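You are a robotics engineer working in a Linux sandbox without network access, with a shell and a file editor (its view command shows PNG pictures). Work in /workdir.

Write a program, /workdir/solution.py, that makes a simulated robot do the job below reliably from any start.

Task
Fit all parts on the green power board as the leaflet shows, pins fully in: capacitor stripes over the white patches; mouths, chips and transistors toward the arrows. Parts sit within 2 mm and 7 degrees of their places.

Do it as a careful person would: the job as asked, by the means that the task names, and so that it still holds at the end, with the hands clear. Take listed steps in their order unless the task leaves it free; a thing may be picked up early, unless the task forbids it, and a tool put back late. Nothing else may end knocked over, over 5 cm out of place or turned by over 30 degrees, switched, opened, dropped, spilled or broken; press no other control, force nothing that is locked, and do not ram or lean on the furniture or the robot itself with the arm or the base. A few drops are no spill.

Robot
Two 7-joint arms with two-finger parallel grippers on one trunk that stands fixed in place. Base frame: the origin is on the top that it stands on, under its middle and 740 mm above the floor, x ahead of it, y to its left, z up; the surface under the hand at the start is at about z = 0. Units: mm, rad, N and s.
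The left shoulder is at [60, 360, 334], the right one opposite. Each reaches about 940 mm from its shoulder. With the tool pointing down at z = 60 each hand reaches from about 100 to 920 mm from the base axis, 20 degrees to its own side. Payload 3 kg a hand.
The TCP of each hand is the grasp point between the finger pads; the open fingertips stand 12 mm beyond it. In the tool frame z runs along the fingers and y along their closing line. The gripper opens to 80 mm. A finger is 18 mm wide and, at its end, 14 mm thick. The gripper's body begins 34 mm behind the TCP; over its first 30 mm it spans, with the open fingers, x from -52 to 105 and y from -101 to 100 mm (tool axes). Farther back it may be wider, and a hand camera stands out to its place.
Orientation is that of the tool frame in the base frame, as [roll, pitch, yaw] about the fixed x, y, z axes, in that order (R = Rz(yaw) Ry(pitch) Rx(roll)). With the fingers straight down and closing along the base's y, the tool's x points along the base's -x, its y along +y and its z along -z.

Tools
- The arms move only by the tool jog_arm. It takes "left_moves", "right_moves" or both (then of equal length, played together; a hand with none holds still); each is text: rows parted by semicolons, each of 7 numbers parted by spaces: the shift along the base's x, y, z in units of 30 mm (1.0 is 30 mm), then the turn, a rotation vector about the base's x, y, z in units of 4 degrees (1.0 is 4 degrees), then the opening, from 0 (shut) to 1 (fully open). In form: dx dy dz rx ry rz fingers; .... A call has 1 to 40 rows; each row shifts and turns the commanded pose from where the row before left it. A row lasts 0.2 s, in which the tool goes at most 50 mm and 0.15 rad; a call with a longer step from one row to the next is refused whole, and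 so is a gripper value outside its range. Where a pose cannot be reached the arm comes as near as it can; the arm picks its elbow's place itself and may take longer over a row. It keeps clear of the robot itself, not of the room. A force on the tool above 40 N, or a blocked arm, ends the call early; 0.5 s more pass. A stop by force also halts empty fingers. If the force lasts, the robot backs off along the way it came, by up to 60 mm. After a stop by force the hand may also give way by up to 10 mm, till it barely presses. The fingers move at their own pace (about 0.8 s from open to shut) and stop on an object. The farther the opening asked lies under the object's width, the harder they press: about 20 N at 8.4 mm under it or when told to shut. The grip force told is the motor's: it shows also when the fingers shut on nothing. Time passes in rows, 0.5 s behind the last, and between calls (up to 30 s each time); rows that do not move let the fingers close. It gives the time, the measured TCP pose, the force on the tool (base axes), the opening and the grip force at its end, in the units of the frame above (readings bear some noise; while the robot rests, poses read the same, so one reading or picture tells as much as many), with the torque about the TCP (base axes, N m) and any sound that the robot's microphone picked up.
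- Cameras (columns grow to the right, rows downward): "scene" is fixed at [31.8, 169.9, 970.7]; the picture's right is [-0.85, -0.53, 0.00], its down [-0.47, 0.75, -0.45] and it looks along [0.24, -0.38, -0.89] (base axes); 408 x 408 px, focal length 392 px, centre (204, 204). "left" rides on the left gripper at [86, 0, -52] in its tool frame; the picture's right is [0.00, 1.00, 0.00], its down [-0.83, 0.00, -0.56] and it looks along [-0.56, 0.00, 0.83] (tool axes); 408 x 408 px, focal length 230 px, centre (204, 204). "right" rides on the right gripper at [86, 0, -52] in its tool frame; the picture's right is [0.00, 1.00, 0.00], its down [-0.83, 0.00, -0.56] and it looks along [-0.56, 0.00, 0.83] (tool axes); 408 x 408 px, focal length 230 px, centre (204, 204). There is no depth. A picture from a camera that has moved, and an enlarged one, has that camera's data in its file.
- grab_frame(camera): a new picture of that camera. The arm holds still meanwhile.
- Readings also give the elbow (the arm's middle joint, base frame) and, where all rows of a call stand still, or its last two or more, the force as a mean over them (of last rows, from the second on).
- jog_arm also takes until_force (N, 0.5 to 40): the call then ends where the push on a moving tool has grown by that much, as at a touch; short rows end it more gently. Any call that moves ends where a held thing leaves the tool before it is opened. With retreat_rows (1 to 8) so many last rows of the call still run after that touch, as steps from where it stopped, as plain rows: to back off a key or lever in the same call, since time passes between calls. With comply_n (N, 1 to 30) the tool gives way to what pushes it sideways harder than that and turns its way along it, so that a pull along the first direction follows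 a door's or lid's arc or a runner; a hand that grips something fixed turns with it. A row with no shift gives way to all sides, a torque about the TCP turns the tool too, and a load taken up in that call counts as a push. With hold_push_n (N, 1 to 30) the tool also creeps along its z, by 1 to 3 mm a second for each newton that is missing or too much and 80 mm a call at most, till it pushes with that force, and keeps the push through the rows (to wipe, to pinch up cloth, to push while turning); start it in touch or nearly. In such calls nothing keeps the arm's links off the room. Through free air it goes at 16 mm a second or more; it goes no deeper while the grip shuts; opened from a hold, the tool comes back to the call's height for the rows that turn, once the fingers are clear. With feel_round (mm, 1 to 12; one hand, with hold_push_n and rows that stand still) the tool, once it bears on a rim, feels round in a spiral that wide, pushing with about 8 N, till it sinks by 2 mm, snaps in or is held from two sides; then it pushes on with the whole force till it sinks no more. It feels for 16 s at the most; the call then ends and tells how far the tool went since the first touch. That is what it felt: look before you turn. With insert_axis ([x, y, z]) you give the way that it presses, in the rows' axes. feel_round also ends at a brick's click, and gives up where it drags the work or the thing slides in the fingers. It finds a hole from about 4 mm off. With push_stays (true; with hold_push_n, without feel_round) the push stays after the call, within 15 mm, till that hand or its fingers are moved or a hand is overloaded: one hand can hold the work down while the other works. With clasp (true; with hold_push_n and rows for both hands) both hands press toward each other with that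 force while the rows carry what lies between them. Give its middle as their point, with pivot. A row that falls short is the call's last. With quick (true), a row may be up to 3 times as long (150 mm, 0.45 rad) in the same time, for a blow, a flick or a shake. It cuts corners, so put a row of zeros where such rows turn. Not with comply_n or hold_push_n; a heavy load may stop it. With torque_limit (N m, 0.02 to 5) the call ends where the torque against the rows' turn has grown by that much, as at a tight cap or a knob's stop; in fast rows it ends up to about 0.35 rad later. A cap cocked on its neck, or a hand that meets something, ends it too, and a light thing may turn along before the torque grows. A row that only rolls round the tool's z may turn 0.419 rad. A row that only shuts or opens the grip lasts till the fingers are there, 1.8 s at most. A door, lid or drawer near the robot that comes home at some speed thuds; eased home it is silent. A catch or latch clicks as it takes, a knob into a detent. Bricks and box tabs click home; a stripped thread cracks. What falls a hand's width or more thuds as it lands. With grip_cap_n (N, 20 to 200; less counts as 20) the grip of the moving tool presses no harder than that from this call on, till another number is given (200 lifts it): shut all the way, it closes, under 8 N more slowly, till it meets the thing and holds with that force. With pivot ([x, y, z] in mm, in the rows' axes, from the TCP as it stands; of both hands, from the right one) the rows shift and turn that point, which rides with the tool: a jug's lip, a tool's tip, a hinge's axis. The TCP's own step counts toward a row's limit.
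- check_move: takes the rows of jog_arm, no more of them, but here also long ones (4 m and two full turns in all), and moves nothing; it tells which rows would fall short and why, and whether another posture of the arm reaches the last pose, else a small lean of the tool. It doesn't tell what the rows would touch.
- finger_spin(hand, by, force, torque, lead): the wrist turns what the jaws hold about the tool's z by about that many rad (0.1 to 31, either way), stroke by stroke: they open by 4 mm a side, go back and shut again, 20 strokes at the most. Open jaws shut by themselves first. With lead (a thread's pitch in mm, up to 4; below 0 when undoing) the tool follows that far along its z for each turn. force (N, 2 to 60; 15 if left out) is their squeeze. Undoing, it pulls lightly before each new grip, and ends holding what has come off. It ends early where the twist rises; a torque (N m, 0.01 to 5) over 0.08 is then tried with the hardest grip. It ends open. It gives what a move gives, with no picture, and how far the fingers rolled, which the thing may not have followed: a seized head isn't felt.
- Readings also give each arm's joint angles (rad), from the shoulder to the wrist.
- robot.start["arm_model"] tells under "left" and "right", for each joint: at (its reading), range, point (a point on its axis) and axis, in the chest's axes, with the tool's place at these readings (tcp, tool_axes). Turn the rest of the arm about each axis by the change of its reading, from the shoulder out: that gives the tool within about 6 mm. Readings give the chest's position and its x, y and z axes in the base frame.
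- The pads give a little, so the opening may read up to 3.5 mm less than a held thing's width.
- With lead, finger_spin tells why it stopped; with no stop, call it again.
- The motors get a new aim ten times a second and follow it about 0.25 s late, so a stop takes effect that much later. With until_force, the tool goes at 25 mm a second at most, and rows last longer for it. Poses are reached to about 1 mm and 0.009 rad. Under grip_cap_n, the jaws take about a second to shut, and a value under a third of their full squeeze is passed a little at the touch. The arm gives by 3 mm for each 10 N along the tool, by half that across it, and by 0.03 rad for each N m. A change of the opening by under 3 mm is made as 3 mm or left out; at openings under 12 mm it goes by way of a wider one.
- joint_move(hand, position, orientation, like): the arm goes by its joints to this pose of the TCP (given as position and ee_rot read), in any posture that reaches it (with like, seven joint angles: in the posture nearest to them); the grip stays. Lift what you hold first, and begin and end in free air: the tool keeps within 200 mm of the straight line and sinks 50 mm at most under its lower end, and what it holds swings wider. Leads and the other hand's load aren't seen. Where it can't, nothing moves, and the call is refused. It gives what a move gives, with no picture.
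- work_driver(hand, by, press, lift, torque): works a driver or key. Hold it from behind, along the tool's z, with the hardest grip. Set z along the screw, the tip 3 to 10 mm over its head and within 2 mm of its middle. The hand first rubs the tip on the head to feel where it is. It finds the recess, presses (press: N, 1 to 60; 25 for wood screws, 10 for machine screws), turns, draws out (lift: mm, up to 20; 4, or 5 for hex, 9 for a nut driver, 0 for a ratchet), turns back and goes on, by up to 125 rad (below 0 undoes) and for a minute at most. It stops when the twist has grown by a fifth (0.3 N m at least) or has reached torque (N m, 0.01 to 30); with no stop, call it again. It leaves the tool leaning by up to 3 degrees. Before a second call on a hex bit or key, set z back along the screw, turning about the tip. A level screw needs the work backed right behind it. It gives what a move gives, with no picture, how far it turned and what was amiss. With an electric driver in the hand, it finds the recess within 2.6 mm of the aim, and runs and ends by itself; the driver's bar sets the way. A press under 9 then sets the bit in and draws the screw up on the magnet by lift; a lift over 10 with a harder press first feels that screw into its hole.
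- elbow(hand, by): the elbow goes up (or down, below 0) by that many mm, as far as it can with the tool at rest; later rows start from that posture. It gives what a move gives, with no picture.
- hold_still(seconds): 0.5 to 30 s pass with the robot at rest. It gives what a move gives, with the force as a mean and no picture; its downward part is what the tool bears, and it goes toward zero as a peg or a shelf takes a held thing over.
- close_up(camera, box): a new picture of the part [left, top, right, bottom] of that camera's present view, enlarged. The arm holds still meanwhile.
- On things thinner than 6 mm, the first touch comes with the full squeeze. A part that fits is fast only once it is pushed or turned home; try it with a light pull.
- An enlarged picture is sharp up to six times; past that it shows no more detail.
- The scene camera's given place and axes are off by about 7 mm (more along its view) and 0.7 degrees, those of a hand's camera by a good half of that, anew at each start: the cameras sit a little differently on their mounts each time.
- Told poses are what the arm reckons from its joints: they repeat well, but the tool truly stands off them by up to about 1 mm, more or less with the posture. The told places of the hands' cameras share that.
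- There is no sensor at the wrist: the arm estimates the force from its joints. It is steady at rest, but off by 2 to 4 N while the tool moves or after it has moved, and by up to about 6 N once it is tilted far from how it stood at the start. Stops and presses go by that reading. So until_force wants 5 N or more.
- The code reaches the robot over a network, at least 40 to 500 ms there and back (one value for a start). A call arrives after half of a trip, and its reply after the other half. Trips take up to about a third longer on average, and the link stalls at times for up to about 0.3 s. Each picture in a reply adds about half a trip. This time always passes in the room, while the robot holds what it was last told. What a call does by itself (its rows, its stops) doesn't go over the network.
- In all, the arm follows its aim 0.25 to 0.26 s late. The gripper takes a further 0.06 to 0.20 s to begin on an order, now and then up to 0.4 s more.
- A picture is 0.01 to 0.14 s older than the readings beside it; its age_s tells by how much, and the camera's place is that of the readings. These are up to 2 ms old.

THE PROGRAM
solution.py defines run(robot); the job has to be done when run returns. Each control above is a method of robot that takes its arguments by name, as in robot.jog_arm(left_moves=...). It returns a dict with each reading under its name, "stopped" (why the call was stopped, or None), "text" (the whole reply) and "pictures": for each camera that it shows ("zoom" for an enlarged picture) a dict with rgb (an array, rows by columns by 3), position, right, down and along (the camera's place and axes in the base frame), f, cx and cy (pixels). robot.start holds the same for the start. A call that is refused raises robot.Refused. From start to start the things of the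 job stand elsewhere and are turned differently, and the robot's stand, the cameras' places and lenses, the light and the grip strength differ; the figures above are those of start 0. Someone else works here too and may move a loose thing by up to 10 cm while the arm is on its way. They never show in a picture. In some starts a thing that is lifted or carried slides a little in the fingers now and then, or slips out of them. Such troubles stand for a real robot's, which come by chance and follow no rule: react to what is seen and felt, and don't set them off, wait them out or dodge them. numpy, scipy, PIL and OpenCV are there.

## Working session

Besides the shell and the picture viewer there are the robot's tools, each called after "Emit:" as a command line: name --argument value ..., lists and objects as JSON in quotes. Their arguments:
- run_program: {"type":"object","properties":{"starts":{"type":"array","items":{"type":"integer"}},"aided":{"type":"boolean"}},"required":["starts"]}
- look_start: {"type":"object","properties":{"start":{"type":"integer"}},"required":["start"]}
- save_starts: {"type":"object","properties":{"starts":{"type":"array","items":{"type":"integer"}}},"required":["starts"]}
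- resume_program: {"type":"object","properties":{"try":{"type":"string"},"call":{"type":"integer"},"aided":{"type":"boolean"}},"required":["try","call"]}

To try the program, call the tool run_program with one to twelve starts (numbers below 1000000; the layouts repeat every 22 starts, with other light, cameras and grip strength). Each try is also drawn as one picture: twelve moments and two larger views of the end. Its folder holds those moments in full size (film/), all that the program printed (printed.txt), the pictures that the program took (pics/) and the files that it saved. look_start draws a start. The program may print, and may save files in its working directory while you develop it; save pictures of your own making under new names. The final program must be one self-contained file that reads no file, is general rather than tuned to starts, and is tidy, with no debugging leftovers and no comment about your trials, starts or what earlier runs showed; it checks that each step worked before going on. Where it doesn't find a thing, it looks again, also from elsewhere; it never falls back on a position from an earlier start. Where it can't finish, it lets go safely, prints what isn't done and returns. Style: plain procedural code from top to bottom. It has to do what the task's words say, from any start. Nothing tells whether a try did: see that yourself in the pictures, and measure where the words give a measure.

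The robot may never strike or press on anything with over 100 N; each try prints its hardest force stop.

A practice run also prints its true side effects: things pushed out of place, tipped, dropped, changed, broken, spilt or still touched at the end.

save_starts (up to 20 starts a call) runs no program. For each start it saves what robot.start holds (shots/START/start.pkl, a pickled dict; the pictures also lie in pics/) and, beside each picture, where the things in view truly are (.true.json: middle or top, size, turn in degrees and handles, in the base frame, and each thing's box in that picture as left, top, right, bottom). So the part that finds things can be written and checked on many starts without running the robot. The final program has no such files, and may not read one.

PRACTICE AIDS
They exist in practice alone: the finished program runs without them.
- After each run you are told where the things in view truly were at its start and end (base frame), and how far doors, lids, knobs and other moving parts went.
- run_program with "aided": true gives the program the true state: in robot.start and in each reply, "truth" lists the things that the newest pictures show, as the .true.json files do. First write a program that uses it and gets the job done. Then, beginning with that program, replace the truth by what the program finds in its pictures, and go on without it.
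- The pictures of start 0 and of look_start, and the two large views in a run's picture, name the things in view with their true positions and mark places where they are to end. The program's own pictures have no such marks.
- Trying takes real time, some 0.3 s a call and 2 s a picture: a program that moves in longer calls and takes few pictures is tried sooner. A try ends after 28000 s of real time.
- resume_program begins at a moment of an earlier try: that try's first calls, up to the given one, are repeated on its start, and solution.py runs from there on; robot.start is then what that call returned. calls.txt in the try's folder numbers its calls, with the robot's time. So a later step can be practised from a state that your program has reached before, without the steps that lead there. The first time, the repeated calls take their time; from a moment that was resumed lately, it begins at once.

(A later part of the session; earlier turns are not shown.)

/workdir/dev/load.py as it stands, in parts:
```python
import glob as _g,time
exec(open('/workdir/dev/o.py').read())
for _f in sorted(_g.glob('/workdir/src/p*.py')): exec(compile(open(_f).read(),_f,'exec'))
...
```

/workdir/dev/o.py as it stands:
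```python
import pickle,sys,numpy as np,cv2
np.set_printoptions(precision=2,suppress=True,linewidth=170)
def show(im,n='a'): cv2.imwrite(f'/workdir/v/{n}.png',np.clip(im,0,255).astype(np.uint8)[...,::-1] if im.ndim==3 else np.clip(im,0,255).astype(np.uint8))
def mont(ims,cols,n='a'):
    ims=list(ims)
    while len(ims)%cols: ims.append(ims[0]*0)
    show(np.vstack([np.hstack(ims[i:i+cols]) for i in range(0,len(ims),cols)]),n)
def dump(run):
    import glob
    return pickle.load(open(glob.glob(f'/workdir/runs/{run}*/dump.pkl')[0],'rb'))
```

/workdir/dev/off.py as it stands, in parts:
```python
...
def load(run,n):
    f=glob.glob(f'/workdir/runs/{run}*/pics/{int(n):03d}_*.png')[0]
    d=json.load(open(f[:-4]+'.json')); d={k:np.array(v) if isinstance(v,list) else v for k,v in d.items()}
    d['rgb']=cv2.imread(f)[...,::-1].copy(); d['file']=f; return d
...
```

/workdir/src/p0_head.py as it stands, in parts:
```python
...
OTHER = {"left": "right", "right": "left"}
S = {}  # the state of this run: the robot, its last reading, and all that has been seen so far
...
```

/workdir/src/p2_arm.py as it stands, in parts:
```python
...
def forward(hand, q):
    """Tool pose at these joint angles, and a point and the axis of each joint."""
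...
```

```bash
cd /workdir && grep -n -E "examine|fit_part|pick_up|set_in|sits|hand_over|put_down" runs/013_start4/log.txt | cut -c1-150 | awk -F: '$1>150' | grep -v "orange te" | head -40; cat > dev/p.py <<'EOF'
exec(open('/workdir/dev/o.py').read())
D=dump(sys.argv[1]); ims=[]
for n in sys.argv[3:]:
    p=D['pics'][int(n)]; im=(255*(p['rgb']/255.)**.75).astype(np.uint8).copy()
    cv2.putText(im,'%s %s %s'%(n,p['hand'][0],p['tag']),(2,14),0,.5,(255,255,255)); ims.append(im)
mont(ims,int(sys.argv[2]))
EOF
python3 dev/p.py 013_start15 3 113 114 115 116 117 118 120 121 111
```

```text
160: 153   334    examine {'kind': 'film capacitor', 'pose': array([[  0.82,  -0.04,   0.57, 442.8 ],
175: 164   359    examine {'kind': 'film capacitor', 'pose': array([[  0.83,   0.01,   0.56, 441.4 ],
184: 172   374    examine {'kind': 'film capacitor', 'pose': array([[  0.76,  -0.66,  -0.02, 491.27],
199: 184   399    examine {'kind': 'film capacitor', 'pose': array([[ -0.82,  -0.01,   0.57, 447.9 ],
214: 195   422    examine {'kind': 'film capacitor', 'pose': array([[ -0.82,  -0.02,   0.57, 456.13],
226: 202   440  fit_part 1 -> False gaps 18.2 0.0 cpu21
434: 431  1003  fit_part 4 -> False gaps 23.2 23.0 cpu98
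439: 438  1027    examine <small cap [133.3 228.2   7.8] t89 s81 c0.68 e0.30 p0.05> -> [[4 <small cap [133.4 226.6   8. ] t90 s137 c0.72 e0.47 p0.94>]
446: 445  1043    pick_up {right moveR w20.1+10 c3.25 [-9.7  1.6  9.6] sl109 cl174} -> False gaps 23.2 30.0 
448: 447  1045    examine {'kind': 'small capacitor', 'pose': array([[  0.07,   0.  ,  -1.  , 146.85],
476: 468  1108    examine {'kind': 'small capacitor', 'pose': array([[  0.  ,   0.02,  -1.  , 146.37],
492: 475  1131    pick_up {right hand over w16.0+10 c1.55 [-7.9 -0.1 -2.9] sl110 cl-0} -> False gaps 23.2 26.0 
494: 477  1136    examine {'kind': 'small capacitor', 'pose': array([[  0.05,   0.01,  -1.  , 146.64],
512: 501  1207    examine {'kind': 'small capacitor', 'pose': array([[  0.  ,   0.02,  -1.  , 146.53],
522: 509  1229    pick_up {right move w16.0+10 c5.00 [-11.7  -0.1   6.2] sl120 cl-0} -> False gaps 23.2 26.0 
524: 512  1238    examine {'kind': 'small capacitor', 'pose': array([[ -0.  ,   0.  ,  -1.  , 147.15],
546: 543  1330    examine {'kind': 'small capacitor', 'pose': array([[  0.01,   0.02,  -1.  , 147.07],
566: 567  1398    examine {'kind': 'small capacitor', 'pose': array([[ -0.  ,  -0.03,  -1.  , 147.11],
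586: 595  1481    examine {'kind': 'small capacitor', 'pose': array([[  0.01,   0.02,  -1.  , 146.41],
608: 625  1564    examine {'kind': 'small capacitor', 'pose': array([[  0.  ,  -0.01,  -1.  , 146.38],
629: 652  1636  fit_part 8 -> False gaps 23.2 26.0 cpu85
632: 654  1643    examine <control c [ 318.1 -532.1   11.9] t98 s280 c0.76 e0.39 p0.12> -> [[4 <control c [ 317.4 -532.5   11.9] t90 s345 c0.82 e0.43 
643: 671  1680    examine {'kind': 'control card', 'pose': array([[   0.21,   -0.  ,   -0.98,  333.58],
654: 680  1702    examine {'kind': 'control card', 'pose': array([[   0.21,   -0.01,   -0.98,  333.56],
665: 689  1723    examine {'kind': 'control card', 'pose': array([[   0.21,   -0.02,   -0.98,  333.68],
679: 706  1760    examine {'kind': 'control card', 'pose': array([[   0.21,   -0.01,   -0.98,  333.62],
690: 715  1782    examine {'kind': 'control card', 'pose': array([[   0.21,   -0.  ,   -0.98,  333.13],
704: 732  1820    examine {'kind': 'control card', 'pose': array([[   0.21,   -0.01,   -0.98,  333.66],
718: 749  1859    examine {'kind': 'control card', 'pose': array([[   0.21,   -0.  ,   -0.98,  333.47],
729: 758  1880    examine {'kind': 'control card', 'pose': array([[   0.21,   -0.01,   -0.98,  333.67],
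743: 775  1918    examine {'kind': 'control card', 'pose': array([[   0.24,   -0.1 ,   -0.97,  333.52],
756: 789  1950  fit_part 12 -> False gaps 23.2 48.0 cpu28
761: 794  1964    examine <heat sink [ 176.6 -281.7    6.8] t92 s438 c1.00 e0.44 p0.00> -> [[4 <heat sink [ 177.2 -281.2    6.5] t90 s475 c1.00 e0.74 
796: 807  2008    examine {'kind': 'heat sink', 'pose': array([[  -0.64,    0.  ,   -0.77,  191.12],
820: 827  2067    examine {'kind': 'heat sink', 'pose': array([[  -0.63,   -0.  ,   -0.77,  191.21],
829: 836  2092    pick_up {left moveR w47.2+10 c4.67 [ 1.3 -8.9 16. ] sl103 cl90} -> True gaps 33.2 48.0 
838: 847  2116    put_down -> True gaps 44.0 48.0 
840: 849  2120    examine {'kind': 'heat sink', 'pose': array([[ -0.63,   0.  ,  -0.77, 413.76],
851: 861  2150    pick_up {right hand over w34.0+10 c0.78 [-0.  -8.5 16.5] sl100 cl90} -> True gaps 44.0 33.0 
856: 872  2171    hand_over -> {left B w13.0 c0.00 [-0.   0.  32.5] sl0 cl-0} gaps 12.5 42.0 
```

View /workdir/v/a.png

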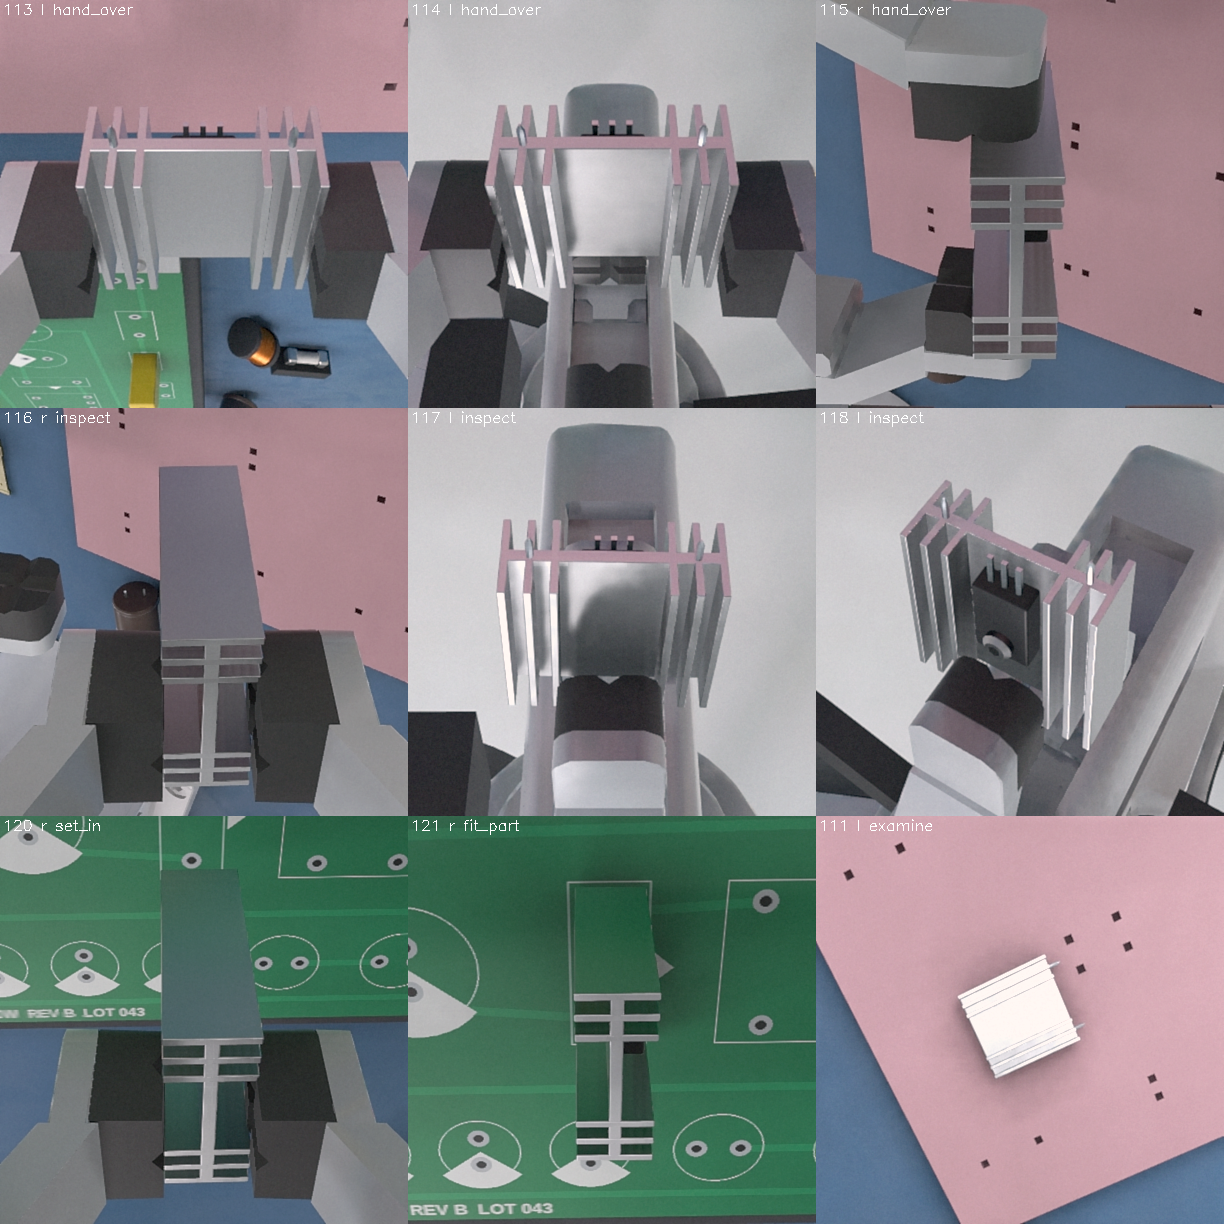

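```bash
cd /workdir && sed -n 167,180p runs/013_start15/log.txt | cut -c1-200; cat > dev/p.py <<'EOF'
exec(open('/workdir/dev/o.py').read())
D=dump(sys.argv[1]); ims=[]; cols=int(sys.argv[2]); sz=min(408,1224//cols)
for n in sys.argv[3:]:
    p=D['pics'][int(n)]; im=cv2.resize((255*(p['rgb']/255.)**.75).astype(np.uint8),(sz,sz),interpolation=cv2.INTER_AREA)
    cv2.putText(im,'%s %s %s'%(n,p['hand'][0],p['tag']),(2,14),0,.5,(255,255,0)); ims.append(im)
mont(ims,cols)
EOF
python3 dev/p.py 013_start15 4 54 55 56 58 63 64 65 60 68 69 70 72 77 78 79 82
```

```text
 209   367      measure_held {right hand over w16.0+10 c1.37 [10.7 -0.  -5. ] sl88 cl180} [pic55 pic56] -> {right hand over w16.0+10 c1.37 [ 5.9 -0.2  1. ] sl86 cl-180}  
 215   374        convincing <small cap [-13.4  -0.1   6.4] t90 s120 c0.46 e0.35 p0.24> -> True  
 215   374      measure_held {right hand over w16.0+10 c1.37 [ 5.9 -0.2  1. ] sl86 cl-180} [pic57 pic58] -> {right hand over w16.0+10 c1.37 [ 6.2  0.9 -0.6] sl90 cl-170}  
 222   389        convincing <small cap [-11.   -0.1   7. ] t96 s34 c0.10 e0.27 p0.24> -> True  
 222   389      measure_held {right hand over w16.0+10 c1.37 [ 6.2  0.9 -0.6] sl90 cl-170} [pic59 pic60] -> {right hand over w16.0+10 c1.37 [ 7.9 -1.5  2.6] sl84 cl171}  
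 223   391    hand_over -> {right hand over w16.0+10 c1.37 [ 7.9 -1.5  2.6] sl84 cl171} gaps 25.3 15.0 cpu3
 223   391        choose_grip -> {right hand over w16.0+10 c1.34 [ 7.4 -2.  -0. ] sl90 cl165}  
 229   405    put_down -> True gaps 25.3 26.0 
 231   408      convincing <small cap [400.5 204.5  15.9] t90 s111 c0.78 e0.39 p0.44> -> True  
 231   408    examine {'kind': 'small capacitor', 'pose': array([[  0.17,   0.99,   0.01, 399.44],
       [ -0.  ,  -0.01,   1.  , 190.18],
       [  0.99,  -0.17,  -0.  ,  15.95],
       [  0.  ,   0.  ,   0.  ,   1.  ]]), 'score': 500, 'colours': 1, 'edges': 1, 'rival': False} -> [[4 <small cap [400.5 204.5  15.9] t90 s111 c0.78 e0.39 p0.44>] pic61] gaps 25.3 26.0 
 231   408    choose_grip -> {right hand over w16.0+10 c1.32 [ 6.7 -0.1 -1.2] sl100 cl180}  
```

View /workdir/v/a.png

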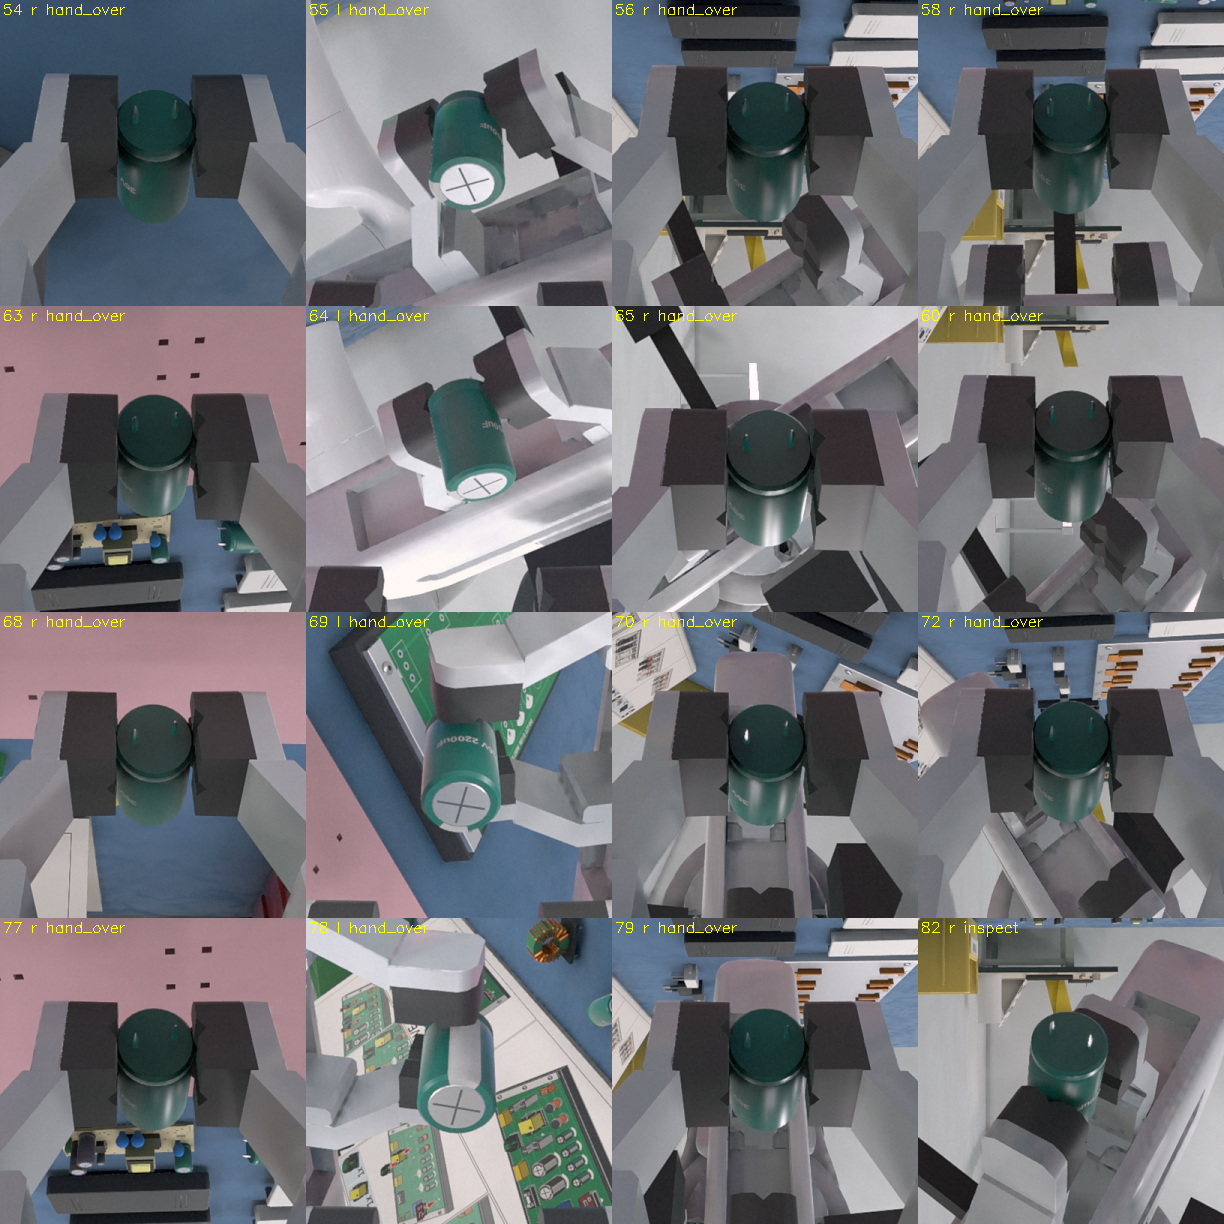

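```bash
cd /workdir && f() { sed -n "$1p" runs/013_start4/log.txt | grep -v -E "^ +\[|'pose'" | cut -c1-${2:-185}; echo; }; f 227,232; f 440,474; f 633,642;  f 762,775; f 856,890
```

```text
 202   440    seating_grips 4 -> [86 {left B w16.0 c0.56 [ 0.   0.  17.5] sl0 cl-90}]  
 205   445      convincing <orange te [ 319.6 -292.3   14.5] t0 s-63 c-0.80 e0.01 p0.00> -> False  
 205   445      convincing <orange te [ 257.  -269.6   36.4] t20 s-31 c-0.29 e0.03 p0.00> -> False  
 205   445    examine <orange te [ 310.9 -309.1    6.6] t87 s75 c0.58 e0.29 p0.07> -> None gaps 18.2 0.0 cpu3
 207   450    scan [ 310.9 -309.1    0. ] -> None gaps 18.2 0.0 
 209   454      convincing <orange te [ 605.2 -394.7   10.1] t179 s35 c0.43 e0.18 p0.52> -> False  

 438  1027    choose_grip -> {right move w16.0+10 c4.96 [-10.5   2.7   6.6] sl120 cl165}  
 438  1027      choose_grip -> {right move w16.0+10 c4.96 [-10.5   2.7   6.6] sl120 cl165}  
 441  1034      convincing <small cap [134.  226.9   5.1] t94 s153 c0.82 e0.64 p0.76> -> True  
 441  1034      choose_grip -> {right moveR w20.1+10 c3.25 [-9.7  1.6  9.6] sl109 cl174}  
 441  1034    close_in -> [{right moveR w20.1+10 c3.25 [-9.7  1.6  9.6] sl109 cl174} [146.9 227.    6. ]] gaps 23.2 26.0 
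 444  1042      follow right False {'until_force': 12} off [ 8.57 -1.57 29.98] at [145.2 224.9  45.1] F [1.0, -2.3, 4.2]
 445  1043    pick_up {right moveR w20.1+10 c3.25 [-9.7  1.6  9.6] sl109 cl174} -> False gaps 23.2 30.0 
 447  1045      convincing <small cap [133.5 226.8   8. ] t90 s149 c0.80 e0.50 p0.95> -> True  
 447  1045    choose_grip -> {right move w16.0+10 c4.97 [-10.5   2.7   6.6] sl120 cl165}  
 447  1045      choose_grip -> {right move w16.0+10 c4.97 [-10.5   2.7   6.6] sl120 cl165}  
 450  1052      convincing <small cap [134.1 227.2   4.2] t92 s160 c0.86 e0.68 p0.76> -> True  
 450  1052      choose_grip -> {right moveR w20.0+10 c3.48 [-10.6   1.8   9.6] sl107 cl-6}  
 451  1059          REFUSED joint_move right [148. 225.  59.] [ 3.14  0.26 -0.17] [ 1.26  0.58  0.13  2.03  0.36  0.57 -1.91] it found no way there; nothing moved
 451  1059          REFUSED joint_move right [148. 225. 130.] [ 3.14  0.26 -0.17] [ 1.29  0.43  0.09  2.05  0.35  0.7  -1.87] it found no way there; nothing moved
 455  1068      convincing <small cap [133.3 227.    7. ] t91 s120 c0.71 e0.39 p0.85> -> True  
 455  1068      choose_grip -> {right move w16.0+10 c4.91 [-9.9 -0.1  7.2] sl120 cl180}  
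 459  1079      convincing <small cap [134.2 226.7   4.7] t92 s156 c0.89 e0.62 p0.83> -> True  
 459  1079      choose_grip -> {right moveR w20.2+10 c3.38 [-10.    2.5   9.8] sl107 cl-11}  
 460  1085          REFUSED joint_move right [148. 224.  59.] [ 3.14  0.26 -0.17] [ 1.26  0.58  0.13  2.03  0.36  0.57 -1.91] it found no way there; nothing moved
 460  1085          REFUSED joint_move right [148. 224. 130.] [ 3.14  0.26 -0.17] [ 1.29  0.43  0.09  2.05  0.35  0.7  -1.87] it found no way there; nothing moved
 464  1094      convincing <small cap [133.3 227.1   6.8] t91 s115 c0.70 e0.37 p0.73> -> True  
 464  1094      choose_grip -> {right move w16.0+10 c4.91 [-10.6  -0.1   6.8] sl120 cl180}  
 465  1100          REFUSED joint_move right [161. 230.  57.] [-3.08 -0.51  3.12] [1.18 0.68 0.12 1.84 0.52 0.9  0.91] it found no way there; nothing moved
 465  1100          REFUSED joint_move right [161. 230. 130.] [-3.08 -0.51  3.12] [1.21 0.53 0.08 1.86 0.51 1.02 0.96] it found no way there; nothing moved
 465  1100          REFUSED joint_move right [161. 230. 190.] [-3.08 -0.51  3.12] [1.21 0.43 0.07 1.85 0.5  1.12 1.01] it found no way there; nothing moved
 465  1100          REFUSED joint_move right [161. 230. 260.] [-3.08 -0.51  3.12] [1.22 0.34 0.06 1.81 0.48 1.25 1.06] it found no way there; nothing moved
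 466  1103          REFUSED joint_move right [161. 230. 340.] [-3.08 -0.51  3.12] [1.21 0.27 0.05 1.71 0.46 1.41 1.13] it found no way there; nothing moved
 466  1103        travel right [161.3 230.   56.6] -> False  
 466  1103      travel right [161.3 230.   56.6] -> False  
 466  1103      choose_grip -> {right move w16.0+10 c4.91 [-10.6  -0.1   6.8] sl120 cl-0}  
 466  1103    close_in -> None gaps 23.2 30.0 cpu6

 654  1643    choose_grip -> {right move w32.0+10 c5.60 [ 0.  11.5  0.6] sl75 cl-90}  
 654  1643      choose_grip -> {right move w32.0+10 c5.60 [ 0.  11.5  0.6] sl75 cl-90}  
 657  1650      convincing <control c [ 317.7 -531.4    8.8] t97 s357 c0.83 e0.57 p0.88> -> True  
 657  1650      choose_grip -> {right moveR w40.7+10 c5.25 [ 2.   9.7 13.6] sl100 cl79}  
 658  1653        REFUSED joint_move right [ 320. -525.  130.] [-3.14 -0.26 -1.57] [ 0.28 -0.42 -1.    2.98 -1.24  0.58 -1.15] it found no way there; nothing moved
 663  1664      convincing <control c [ 317.8 -531.7    9.7] t97 s463 c0.98 e0.77 p0.93> -> True  
 663  1664      choose_grip -> {right moveR w42.2+6 c5.14 [ 0.7  7.2 14.4] sl91 cl81}  
 668  1673      convincing <control c [ 317.9 -531.6    9.9] t97 s-104 c-0.41 e0.19 p0.78> -> False  
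 668  1673    close_in -> None gaps 23.2 48.0 
 671  1680      convincing <control c [ 317.4 -532.5   11.9] t91 s344 c0.82 e0.43 p0.60> -> True  

 794  1964    choose_grip -> {left hand over w34.0+10 c1.55 [-0.  -8.4 16.5] sl100 cl90}  
 794  1964      choose_grip -> {left hand over w34.0+10 c1.55 [-0.  -8.4 16.5] sl100 cl90}  
 795  1971          REFUSED joint_move left [ 184. -276.   59.] [-3.13  0.17  0.69] [ 1.28  0.68  0.08  1.86  0.2   0.54 -1.28] it found no way there; nothing moved
 795  1971          REFUSED joint_move left [ 184. -276.  130.] [-3.13  0.17  0.69] [ 1.3   0.53  0.06  1.89  0.2   0.66 -1.26] it found no way there; nothing moved
 795  1971          REFUSED joint_move left [ 184. -276.  190.] [-3.13  0.17  0.69] [ 1.31  0.43  0.05  1.88  0.19  0.78 -1.24] it found no way there; nothing moved
 795  1971          REFUSED joint_move left [ 184. -276.  260.] [-3.13  0.17  0.69] [ 1.31  0.34  0.04  1.83  0.18  0.92 -1.21] it found no way there; nothing moved
 796  1974          REFUSED joint_move left [ 184. -276.  340.] [-3.13  0.17  0.69] [ 1.31  0.26  0.03  1.72  0.16  1.1  -1.18] it found no way there; nothing moved
 796  1974        travel left [ 184.4 -275.9   59.2] -> False  
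 796  1974      travel left [ 184.4 -275.9   59.2] -> False  
 796  1974      choose_grip -> {right hand over w34.0+10 c2.27 [-0. -7. -0.] sl90 cl90}  
 797  1977      travel right [ 191.1 -270.3   58.6] -> False  
 797  1977      choose_grip -> {left moveR w43.7+10 c3.45 [-0.7 -8.6 15.7] sl105 cl91}  
 797  1977        REFUSED joint_move left [ 190. -276.   59.] [3.14 0.26 0.35] [ 1.22  0.7   0.11  1.82  0.32  0.63 -1.74] it found no way there; nothing moved
 797  1977        REFUSED joint_move left [ 190. -276.  130.] [3.14 0.26 0.35] [ 1.25  0.56  0.08  1.84  0.32  0.75 -1.71] it found no way there; nothing moved

 872  2171    hand_over -> {left B w13.0 c0.00 [-0.   0.  32.5] sl0 cl-0} gaps 12.5 42.0 
 880  2188        convincing <heat sink [ 0.3  0.1 15.6] t180 s687 c0.61 e0.49 p0.64> -> True  
 880  2188      measure_held {left B w13.0 c0.00 [-0.   0.  32.5] sl0 cl-0} [pic217 pic218 pic219] -> {left B w13.0 c0.00 [ 0.3 -0.1 33.6] sl0 cl0}  
 880  2188      own_fit pic217 -> <heat sink [ 0.3  0.1 15.6] t180 s155 c0.72 e0.40 p0.00>  
 880  2188    inspect -> {left B w13.0 c0.00 [ 0.3 -0.1 33.6] sl0 cl0} gaps 12.5 60.0 
 881  2191          travel left [320. 430. 330.] -> False  
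 882  2193          REFUSED joint_move left [320. 430. 330.] [3.14 0.   3.14] [-0.26 -0.95  0.    2.85 -0.    1.23 -0.26] it found no way there; nothing moved
 882  2193        travel left [ 392.4 -158.4  111.4] -> False  
 882  2193          travel left [320. 430. 330.] -> False  
 883  2195          REFUSED joint_move left [320. 430. 330.] [3.14 0.   3.14] [-0.26 -0.95  0.    2.85 -0.    1.23 -0.26] it found no way there; nothing moved
 883  2195        travel left [ 368.1 -159.3  111.4] -> False  
 883  2195          travel left [320. 430. 330.] -> False  
 884  2197          REFUSED joint_move left [320. 430. 330.] [3.14 0.   3.14] [-0.26 -0.95  0.    2.85 -0.    1.23 -0.26] it found no way there; nothing moved
 884  2197        travel left [ 343.8 -160.2  111.4] -> False  
 884  2197          travel left [320. 430. 330.] -> False  
 885  2199          REFUSED joint_move left [320. 430. 330.] [3.14 0.   3.14] [-0.26 -0.95  0.    2.85 -0.    1.23 -0.26] it found no way there; nothing moved
 885  2199        travel left [ 319.5 -161.1  111.4] -> False  
 885  2199      sight_place -> [ 319.3 -161.    21.8] gaps 12.5 60.0 
 885  2199        travel left [320. 430. 330.] -> False  
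 886  2200        REFUSED joint_move left [320. 430. 330.] [3.14 0.   3.14] [-0.26 -0.95  0.    2.85 -0.    1.23 -0.26] it found no way there; nothing moved
 886  2200      travel left [ 319.5 -161.1   99.4] -> False  
 886  2200    set_in 17 -> False gaps 12.5 60.0 
 886  2200          travel left [320. 430. 330.] -> False  
 887  2203          REFUSED joint_move left [320. 430. 330.] [3.14 0.   3.14] [-0.26 -0.95  0.    2.85 -0.    1.23 -0.26] it found no way there; nothing moved
 887  2203        travel left [ 398.9 -343.9  171.4] -> False  
 887  2203      meet left -> False  
 887  2203          travel left [320. 430. 330.] -> False  
 888  2205          REFUSED joint_move left [320. 430. 330.] [3.14 0.   3.14] [-0.26 -0.95  0.    2.85 -0.    1.23 -0.26] it found no way there; nothing moved
 888  2205        travel left [410.4 124.4 161.6] -> False  
 888  2205      meet left -> False  
 888  2205          travel left [320. 430. 330.] -> False  
 889  2207          REFUSED joint_move left [320. 430. 330.] [3.14 0.   3.14] [-0.26 -0.95  0.    2.85 -0.    1.23 -0.26] it found no way there; nothing moved
 889  2207        travel left [409.7 124.4 161.8] -> False  
 889  2207      meet left -> False  
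 889  2207          travel left [320. 430. 330.] -> False  
```

```bash
cd /workdir && python3 - <<'EOF'
exec(open('/workdir/dev/o.py').read())
D=dump('013_start4')
print([(i,p['call'],p['tag']) for i,p in enumerate(D['pics']) if p['call'] in (99,205,438,654,794) or 440<p['call']<446 or 655<p['call']<672])
EOF

```

```text
[(26, 99, 'examine'), (37, 205, 'examine'), (120, 438, 'examine'), (121, 441, 'close_in'), (167, 654, 'examine'), (168, 657, 'close_in'), (169, 663, 'close_in'), (170, 668, 'close_in'), (171, 671, 'examine'), (203, 794, 'examine')]
```

```bash
cd /workdir && python3 - <<'EOF'
exec(open('/workdir/dev/load.py').read())
for r in ('013_start4','013_start15'):
    D=dump(r); S.update(D['S']); last=None
    for e in D['ev']:
        if e[0]=='refused':
            k=e[1]; h=k['hand']; key=(h,tuple(np.round(k['position'][:2],-1)))
            if key==last: continue
            last=key
            print(h,np.round(k['position']),'from',forward(h,e[2][h])[0][:3,3].round(),e[2][h],'to',np.round(k['like'],2),'other',forward(OTHER[h],e[2][OTHER[h]])[0][:3,3].round())
print(S['parked joints'])
EOF
python3 dev/p.py 013_start4 4 26 37 120 121 167 168 170 203
```

```text
left [  79. -139.  326.] from [320. 430. 330.] [-0.26 -0.95  0.    2.85  0.    1.24 -0.26] to [ 1.35 -0.09  0.07  2.19  0.38  1.15  1.16] other [ 351. -543.  330.]
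left [ 149. -180.  313.] from [320. 430. 330.] [-0.26 -0.95 -0.    2.85  0.    1.23 -0.27] to [ 1.41  0.02  0.    2.1  -0.    1.03 -0.01] other [ 350. -544.  331.]
left [  79. -139.  326.] from [320. 431. 331.] [-0.26 -0.95 -0.    2.85 -0.    1.24 -0.27] to [ 1.35 -0.09  0.07  2.19  0.38  1.15  1.16] other [ 350. -544.  330.]
left [ 149. -180.  313.] from [320. 431. 330.] [-0.27 -0.95  0.    2.85  0.    1.23 -0.26] to [ 1.41  0.02  0.    2.1  -0.    1.03 -0.01] other [ 351. -543.  331.]
right [193. 219. 260.] from [ 604. -444.  261.] [-0.26  0.13  0.01  2.1   0.4   1.02  1.14] to [1.21 0.25 0.05 1.94 0.38 1.06 1.18] other [320. 430. 330.]
right [148. 225.  59.] from [ 351. -543.  330.] [-0.56 -0.65 -0.    2.69  0.    1.1  -0.57] to [ 1.26  0.58  0.13  2.03  0.36  0.57 -1.91] other [320. 430. 330.]
right [161. 230.  57.] from [ 350. -543.  329.] [-0.56 -0.65 -0.01  2.69 -0.    1.1  -0.57] to [1.18 0.68 0.12 1.84 0.52 0.9  0.91] other [320. 430. 330.]
right [ 320. -525.  130.] from [ 322. -531.  130.] [-0.69 -0.25  0.25  3.03  0.99  0.26  1.53] to [ 0.28 -0.42 -1.    2.98 -1.24  0.58 -1.15] other [320. 430. 331.]
left [ 233. -299.  163.] from [320. 430. 330.] [-0.26 -0.94 -0.    2.85 -0.    1.24 -0.26] to [1.22 0.72 0.03 1.42 0.27 1.23 0.78] other [ 350. -543.  330.]
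left [ 184. -276.   59.] from [320. 431. 330.] [-0.27 -0.95  0.    2.85  0.    1.23 -0.26] to [ 1.28  0.68  0.08  1.86  0.2   0.54 -1.28] other [ 350. -543.  330.]
left [ 190. -276.   59.] from [319. 431. 330.] [-0.26 -0.95  0.    2.85 -0.    1.24 -0.26] to [ 1.22  0.7   0.11  1.82  0.32  0.63 -1.74] other [ 350. -543.  330.]
left [ 234. -298.  162.] from [319. 431. 330.] [-0.26 -0.95 -0.01  2.85  0.    1.24 -0.26] to [1.22 0.72 0.03 1.42 0.27 1.23 0.78] other [ 350. -543.  330.]
left [ 205. -259.  130.] from [320. 431. 331.] [-0.26 -0.95  0.    2.85  0.    1.24 -0.27] to [1.09 0.5  0.2  1.99 0.75 0.58 1.33] other [ 351. -543.  330.]
left [ 205. -258.  130.] from [320. 431. 330.] [-0.26 -0.95 -0.    2.85  0.    1.23 -0.26] to [1.09 0.5  0.2  1.99 0.76 0.58 1.33] other [ 351. -543.  330.]
left [ 234. -299.  163.] from [320. 430. 330.] [-0.26 -0.95  0.    2.85  0.    1.24 -0.27] to [1.22 0.73 0.03 1.42 0.27 1.23 0.78] other [ 351. -543.  330.]
left [320. 430. 330.] from [409. 124. 381.] [-1.73  1.09  2.08  2.8   0.44  0.45 -2.58] to [-0.26 -0.95  0.    2.85 -0.    1.23 -0.26] other [ 351. -544.  331.]
right [372. 203.  73.] from [410. 176. 149.] [ 0.62  0.46  0.32  2.09  2.05  0.55 -2.61] to [ 1.38  0.65 -0.29  1.94 -0.8   0.47  1.87] other [320. 430. 330.]
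left [344.  32. 130.] from [410. 213. 167.] [-0.07 -0.1   0.19  2.76  1.29  0.93 -3.56] to [0.83 0.07 0.02 2.61 0.18 0.49 0.9 ] other [ 350. -436.  330.]
{'left': array([-0.26, -0.95,  0.  ,  2.85,  0.  ,  1.24, -0.26]), 'right': array([-0.26, -0.82, -0.  ,  2.79, -0.  ,  1.17, -0.26])}
```

View /workdir/v/a.png

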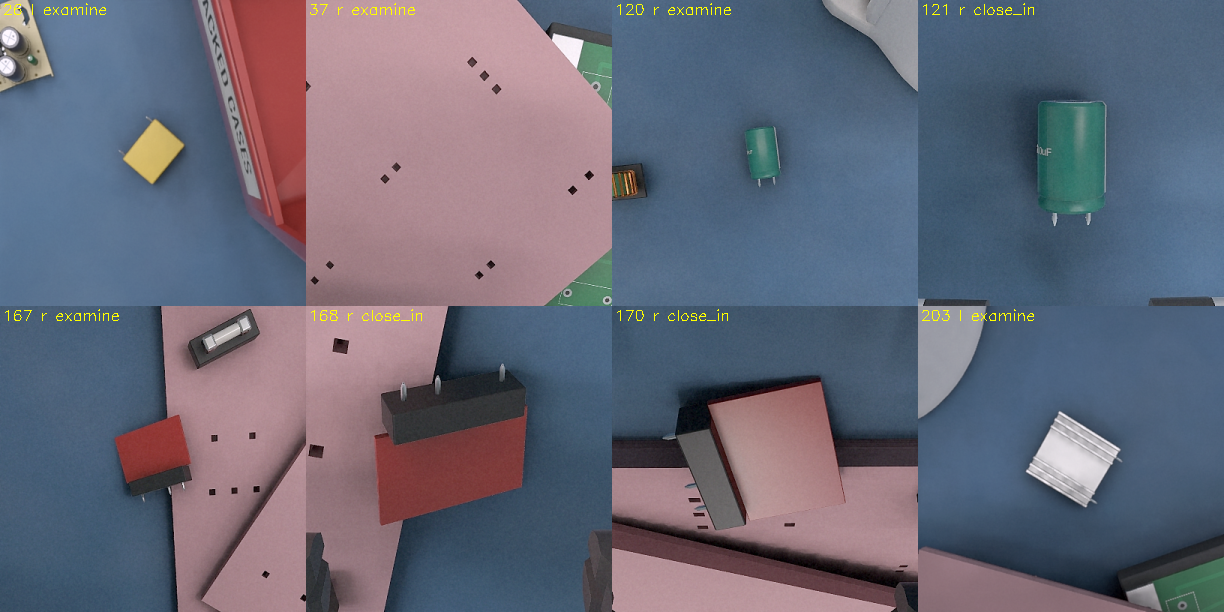

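View /workdir/runs/013_start4/film.png

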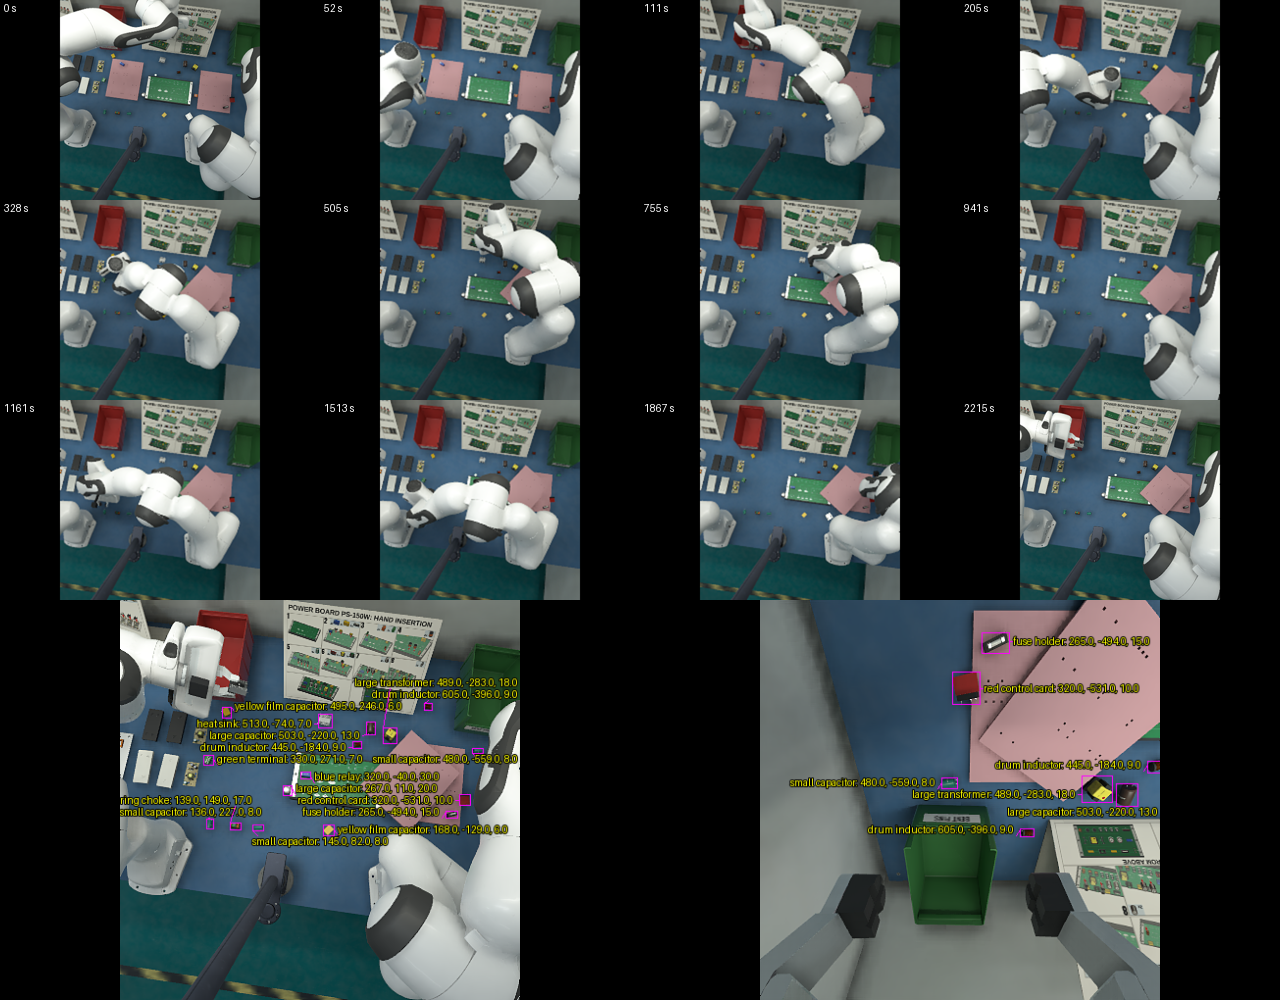

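```bash
cd /workdir && python3 dev/p.py 013_start4 4 18 19 20 21 22 23 24 25; sed -n 50,64p runs/013_start4/calls.txt; grep -n SOUND runs/013_start4/log.txt; ls runs/013_start4/film
```

```text
50 127.1 s jog_arm
51 128.3 s jog_arm
52 131.3 s jog_arm
53 132.7 s jog_arm
54 134.3 s jog_arm
55 136.9 s jog_arm
56 139.7 s joint_move
57 143.7 s joint_move
58 145.5 s jog_arm
59 146.0 s close_up
60 146.8 s close_up
61 152.0 s jog_arm
62 152.5 s close_up
63 154.6 s jog_arm
64 158.9 s joint_move
00_0s.png
01_52s.png
02_111s.png
03_205s.png
04_328s.png
05_505s.png
06_755s.png
07_941s.png
08_1161s.png
09_1513s.png
10_1867s.png
11_2215s.png
```

View /workdir/v/a.png

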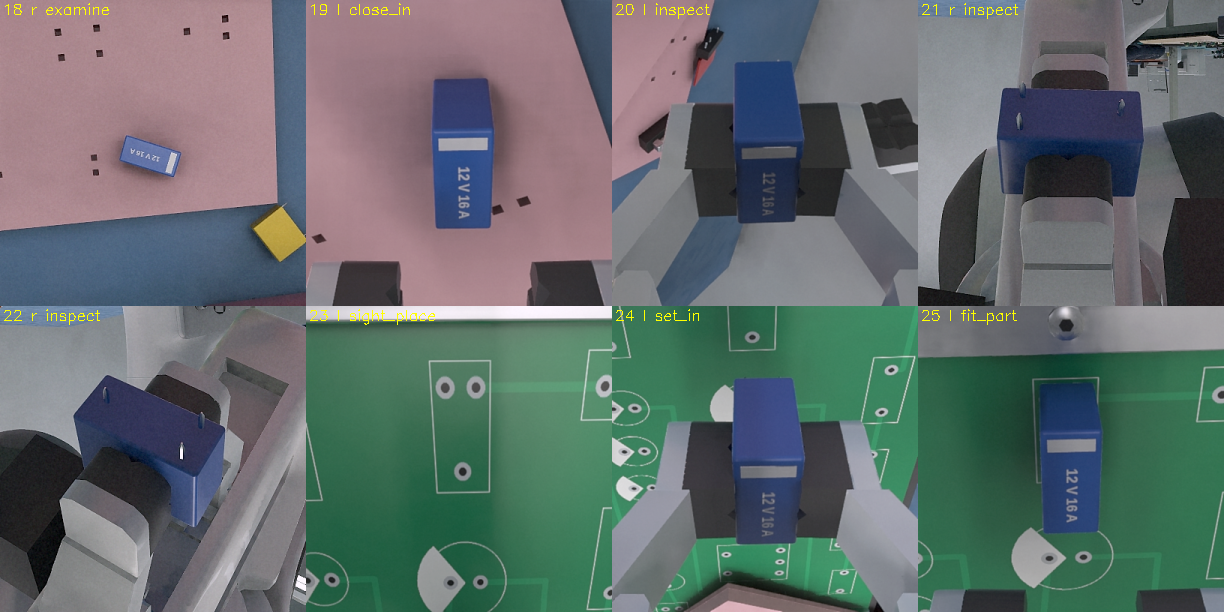

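```bash
cd /workdir && cat > solution.py <<'EOF'
import numpy as np, cv2
def run(robot):
    ims=[]
    def jog(rows,o,**k):
        r=robot.jog_arm(left_moves=';'.join('%f %f %f %f %f %f %f'%(x/30,y/30,z/30,a/4,b/4,c/4,o/80) for x,y,z,a,b,c in rows),**k)
        print(np.round(r['left_position'],1),np.round(r['left_ee_rot'],3),r['left_wrist_force'],r['left_finger_gap'],r['stopped']); return r
    def pic():
        ims.append(robot.grab_frame(camera='left')['pictures']['left']['rgb'].copy())
    Z=(0,0,0,0,0,0)
    jog([(0,0,-5,0,0,0)]*9,22.6,until_force=12); pic()
    jog([Z],0); pic()
    jog([(0,0,15,0,0,0)],0); pic()
    jog([(0,0,15,0,0,0)]*2,0); pic()
    jog([(0,0,-5,0,0,0)]*9,0,until_force=8); pic()
    jog([(0,0,1,0,0,c) for c in (3,-3,-3,3,3,-3,-3,3)]+[(0,0,7,0,0,0)],0); pic()
    cv2.imwrite('m.png',np.vstack([np.hstack(ims[:3]),np.hstack(ims[3:6])])[...,::-1])
EOF
ls shots | head -30 | tr '\n' ' '; python3 - <<'EOF'
import json,glob
for s in range(22):
    seen={}
    for f in glob.glob(f'/workdir/shots/{s}/**/*.true.json',recursive=True):
        j=json.load(open(f)); 
        for t in (j if isinstance(j,list) else j.get('things',[])): seen[str(t.get('middle'))]=t
    if s==0: print(list(seen.values())[:2])
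EOF
```

```text
0 1 10 11 12 13 14 15 16 17 18 19 2 20 21 3 4 5 6 7 8 9 [{'name': 'large capacitor', 'centre': [188.0, -670.0, 13.0], 'size': [25.0, 25.0, 40.0], 'yaw': 22.0, 'tilt': 90, 'foot_top_z': [0.0, 25.0]}]
```

Emit:
resume_program --try "013_start4" --call 49

```text
start 4: the program ran to its end; ended at 142 s after 12 calls; force stops 0; side effects: pb relay0 is still touched; picture: runs/014_start4/film.png
truly, at the start (base frame, mm): fuse holder middle [265.0, -494.0, 15.0], turned 112.0 degrees; yellow film capacitor middle [168.0, -129.0, 6.0], turned -38.0 degrees; yellow film capacitor middle [496.0, 246.0, 6.0], turned 34.0 degrees; blue relay middle [446.0, 174.0, 17.0], turned -113.0 degrees; green terminal middle [330.0, 271.0, 7.0], turned -14.0 degrees; orange terminal middle [312.0, -306.0, 7.0], turned 179.0 degrees; drum inductor middle [445.0, -184.0, 9.0], turned -166.0 degrees; drum inductor middle [605.0, -396.0, 9.0], turned -1.0 degrees; small capacitor middle [480.0, -559.0, 8.0], turned 14.0 degrees; small capacitor middle [136.0, 227.0, 8.0], turned -82.0 degrees; small capacitor middle [145.0, 82.0, 8.0], turned 7.0 degrees; ring choke middle [139.0, 149.0, 17.0], turned 88.0 degrees; large transformer middle [489.0, -283.0, 18.0], turned 152.0 degrees; red control card middle [320.0, -531.0, 10.0], turned -76.0 degrees; large capacitor middle [267.0, 11.0, 20.0], turned 73.0 degrees; large capacitor middle [503.0, -220.0, 13.0], turned -77.0 degrees
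truly, at the end (base frame, mm): fuse holder middle [265.0, -494.0, 15.0], turned 112.0 degrees; yellow film capacitor middle [168.0, -129.0, 6.0], turned -38.0 degrees; yellow film capacitor middle [496.0, 246.0, 6.0], turned 34.0 degrees; blue relay middle [446.0, 175.0, 36.0], turned -113.0 degrees; green terminal middle [330.0, 271.0, 7.0], turned -14.0 degrees; orange terminal middle [312.0, -306.0, 7.0], turned 179.0 degrees; drum inductor middle [445.0, -184.0, 9.0], turned -166.0 degrees; drum inductor middle [605.0, -396.0, 9.0], turned -1.0 degrees; small capacitor middle [480.0, -559.0, 8.0], turned 14.0 degrees; small capacitor middle [136.0, 227.0, 8.0], turned -82.0 degrees; small capacitor middle [404.0, -44.0, 15.0], turned 22.0 degrees; small capacitor middle [145.0, 82.0, 8.0], turned 7.0 degrees; ring choke middle [139.0, 149.0, 17.0], turned 88.0 degrees; large transformer middle [489.0, -283.0, 18.0], turned 152.0 degrees; red control card middle [320.0, -531.0, 10.0], turned -76.0 degrees; large capacitor middle [267.0, 11.0, 20.0], turned 73.0 degrees
[445.2 173.1  22.6] [-3.138 -0.009  1.159] [-1.4, 0.1, 2.0] 22.8 None
[445.3 173.1  22.7] [-3.14  -0.009  1.161] [-0.8, -0.3, 1.9] 12.5 None
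[444.8 173.7  38.6] [ 3.135 -0.015  1.159] [-1.0, 0.2, -3.8] 12.5 None
[445.2 173.8  68.4] [ 3.14  -0.007  1.159] [-1.1, 1.5, -5.4] 12.5 None
[445.4 173.3  27.6] [-3.136  0.006  1.159] [-0.6, 1.2, -3.0] 12.5 stopped in row 9 (left hand): the force on the tool changed by as much as was asked; the commanded pose now lies on the row's line, as far along as the tool got
[444.9 174.2  42.2] [ 3.14  -0.011  1.161] [-0.3, 0.7, -4.0] 12.5 None
```

```bash
cd /workdir && cp runs/014_start4/m.png v/a.png
```

```text
(no output)
```

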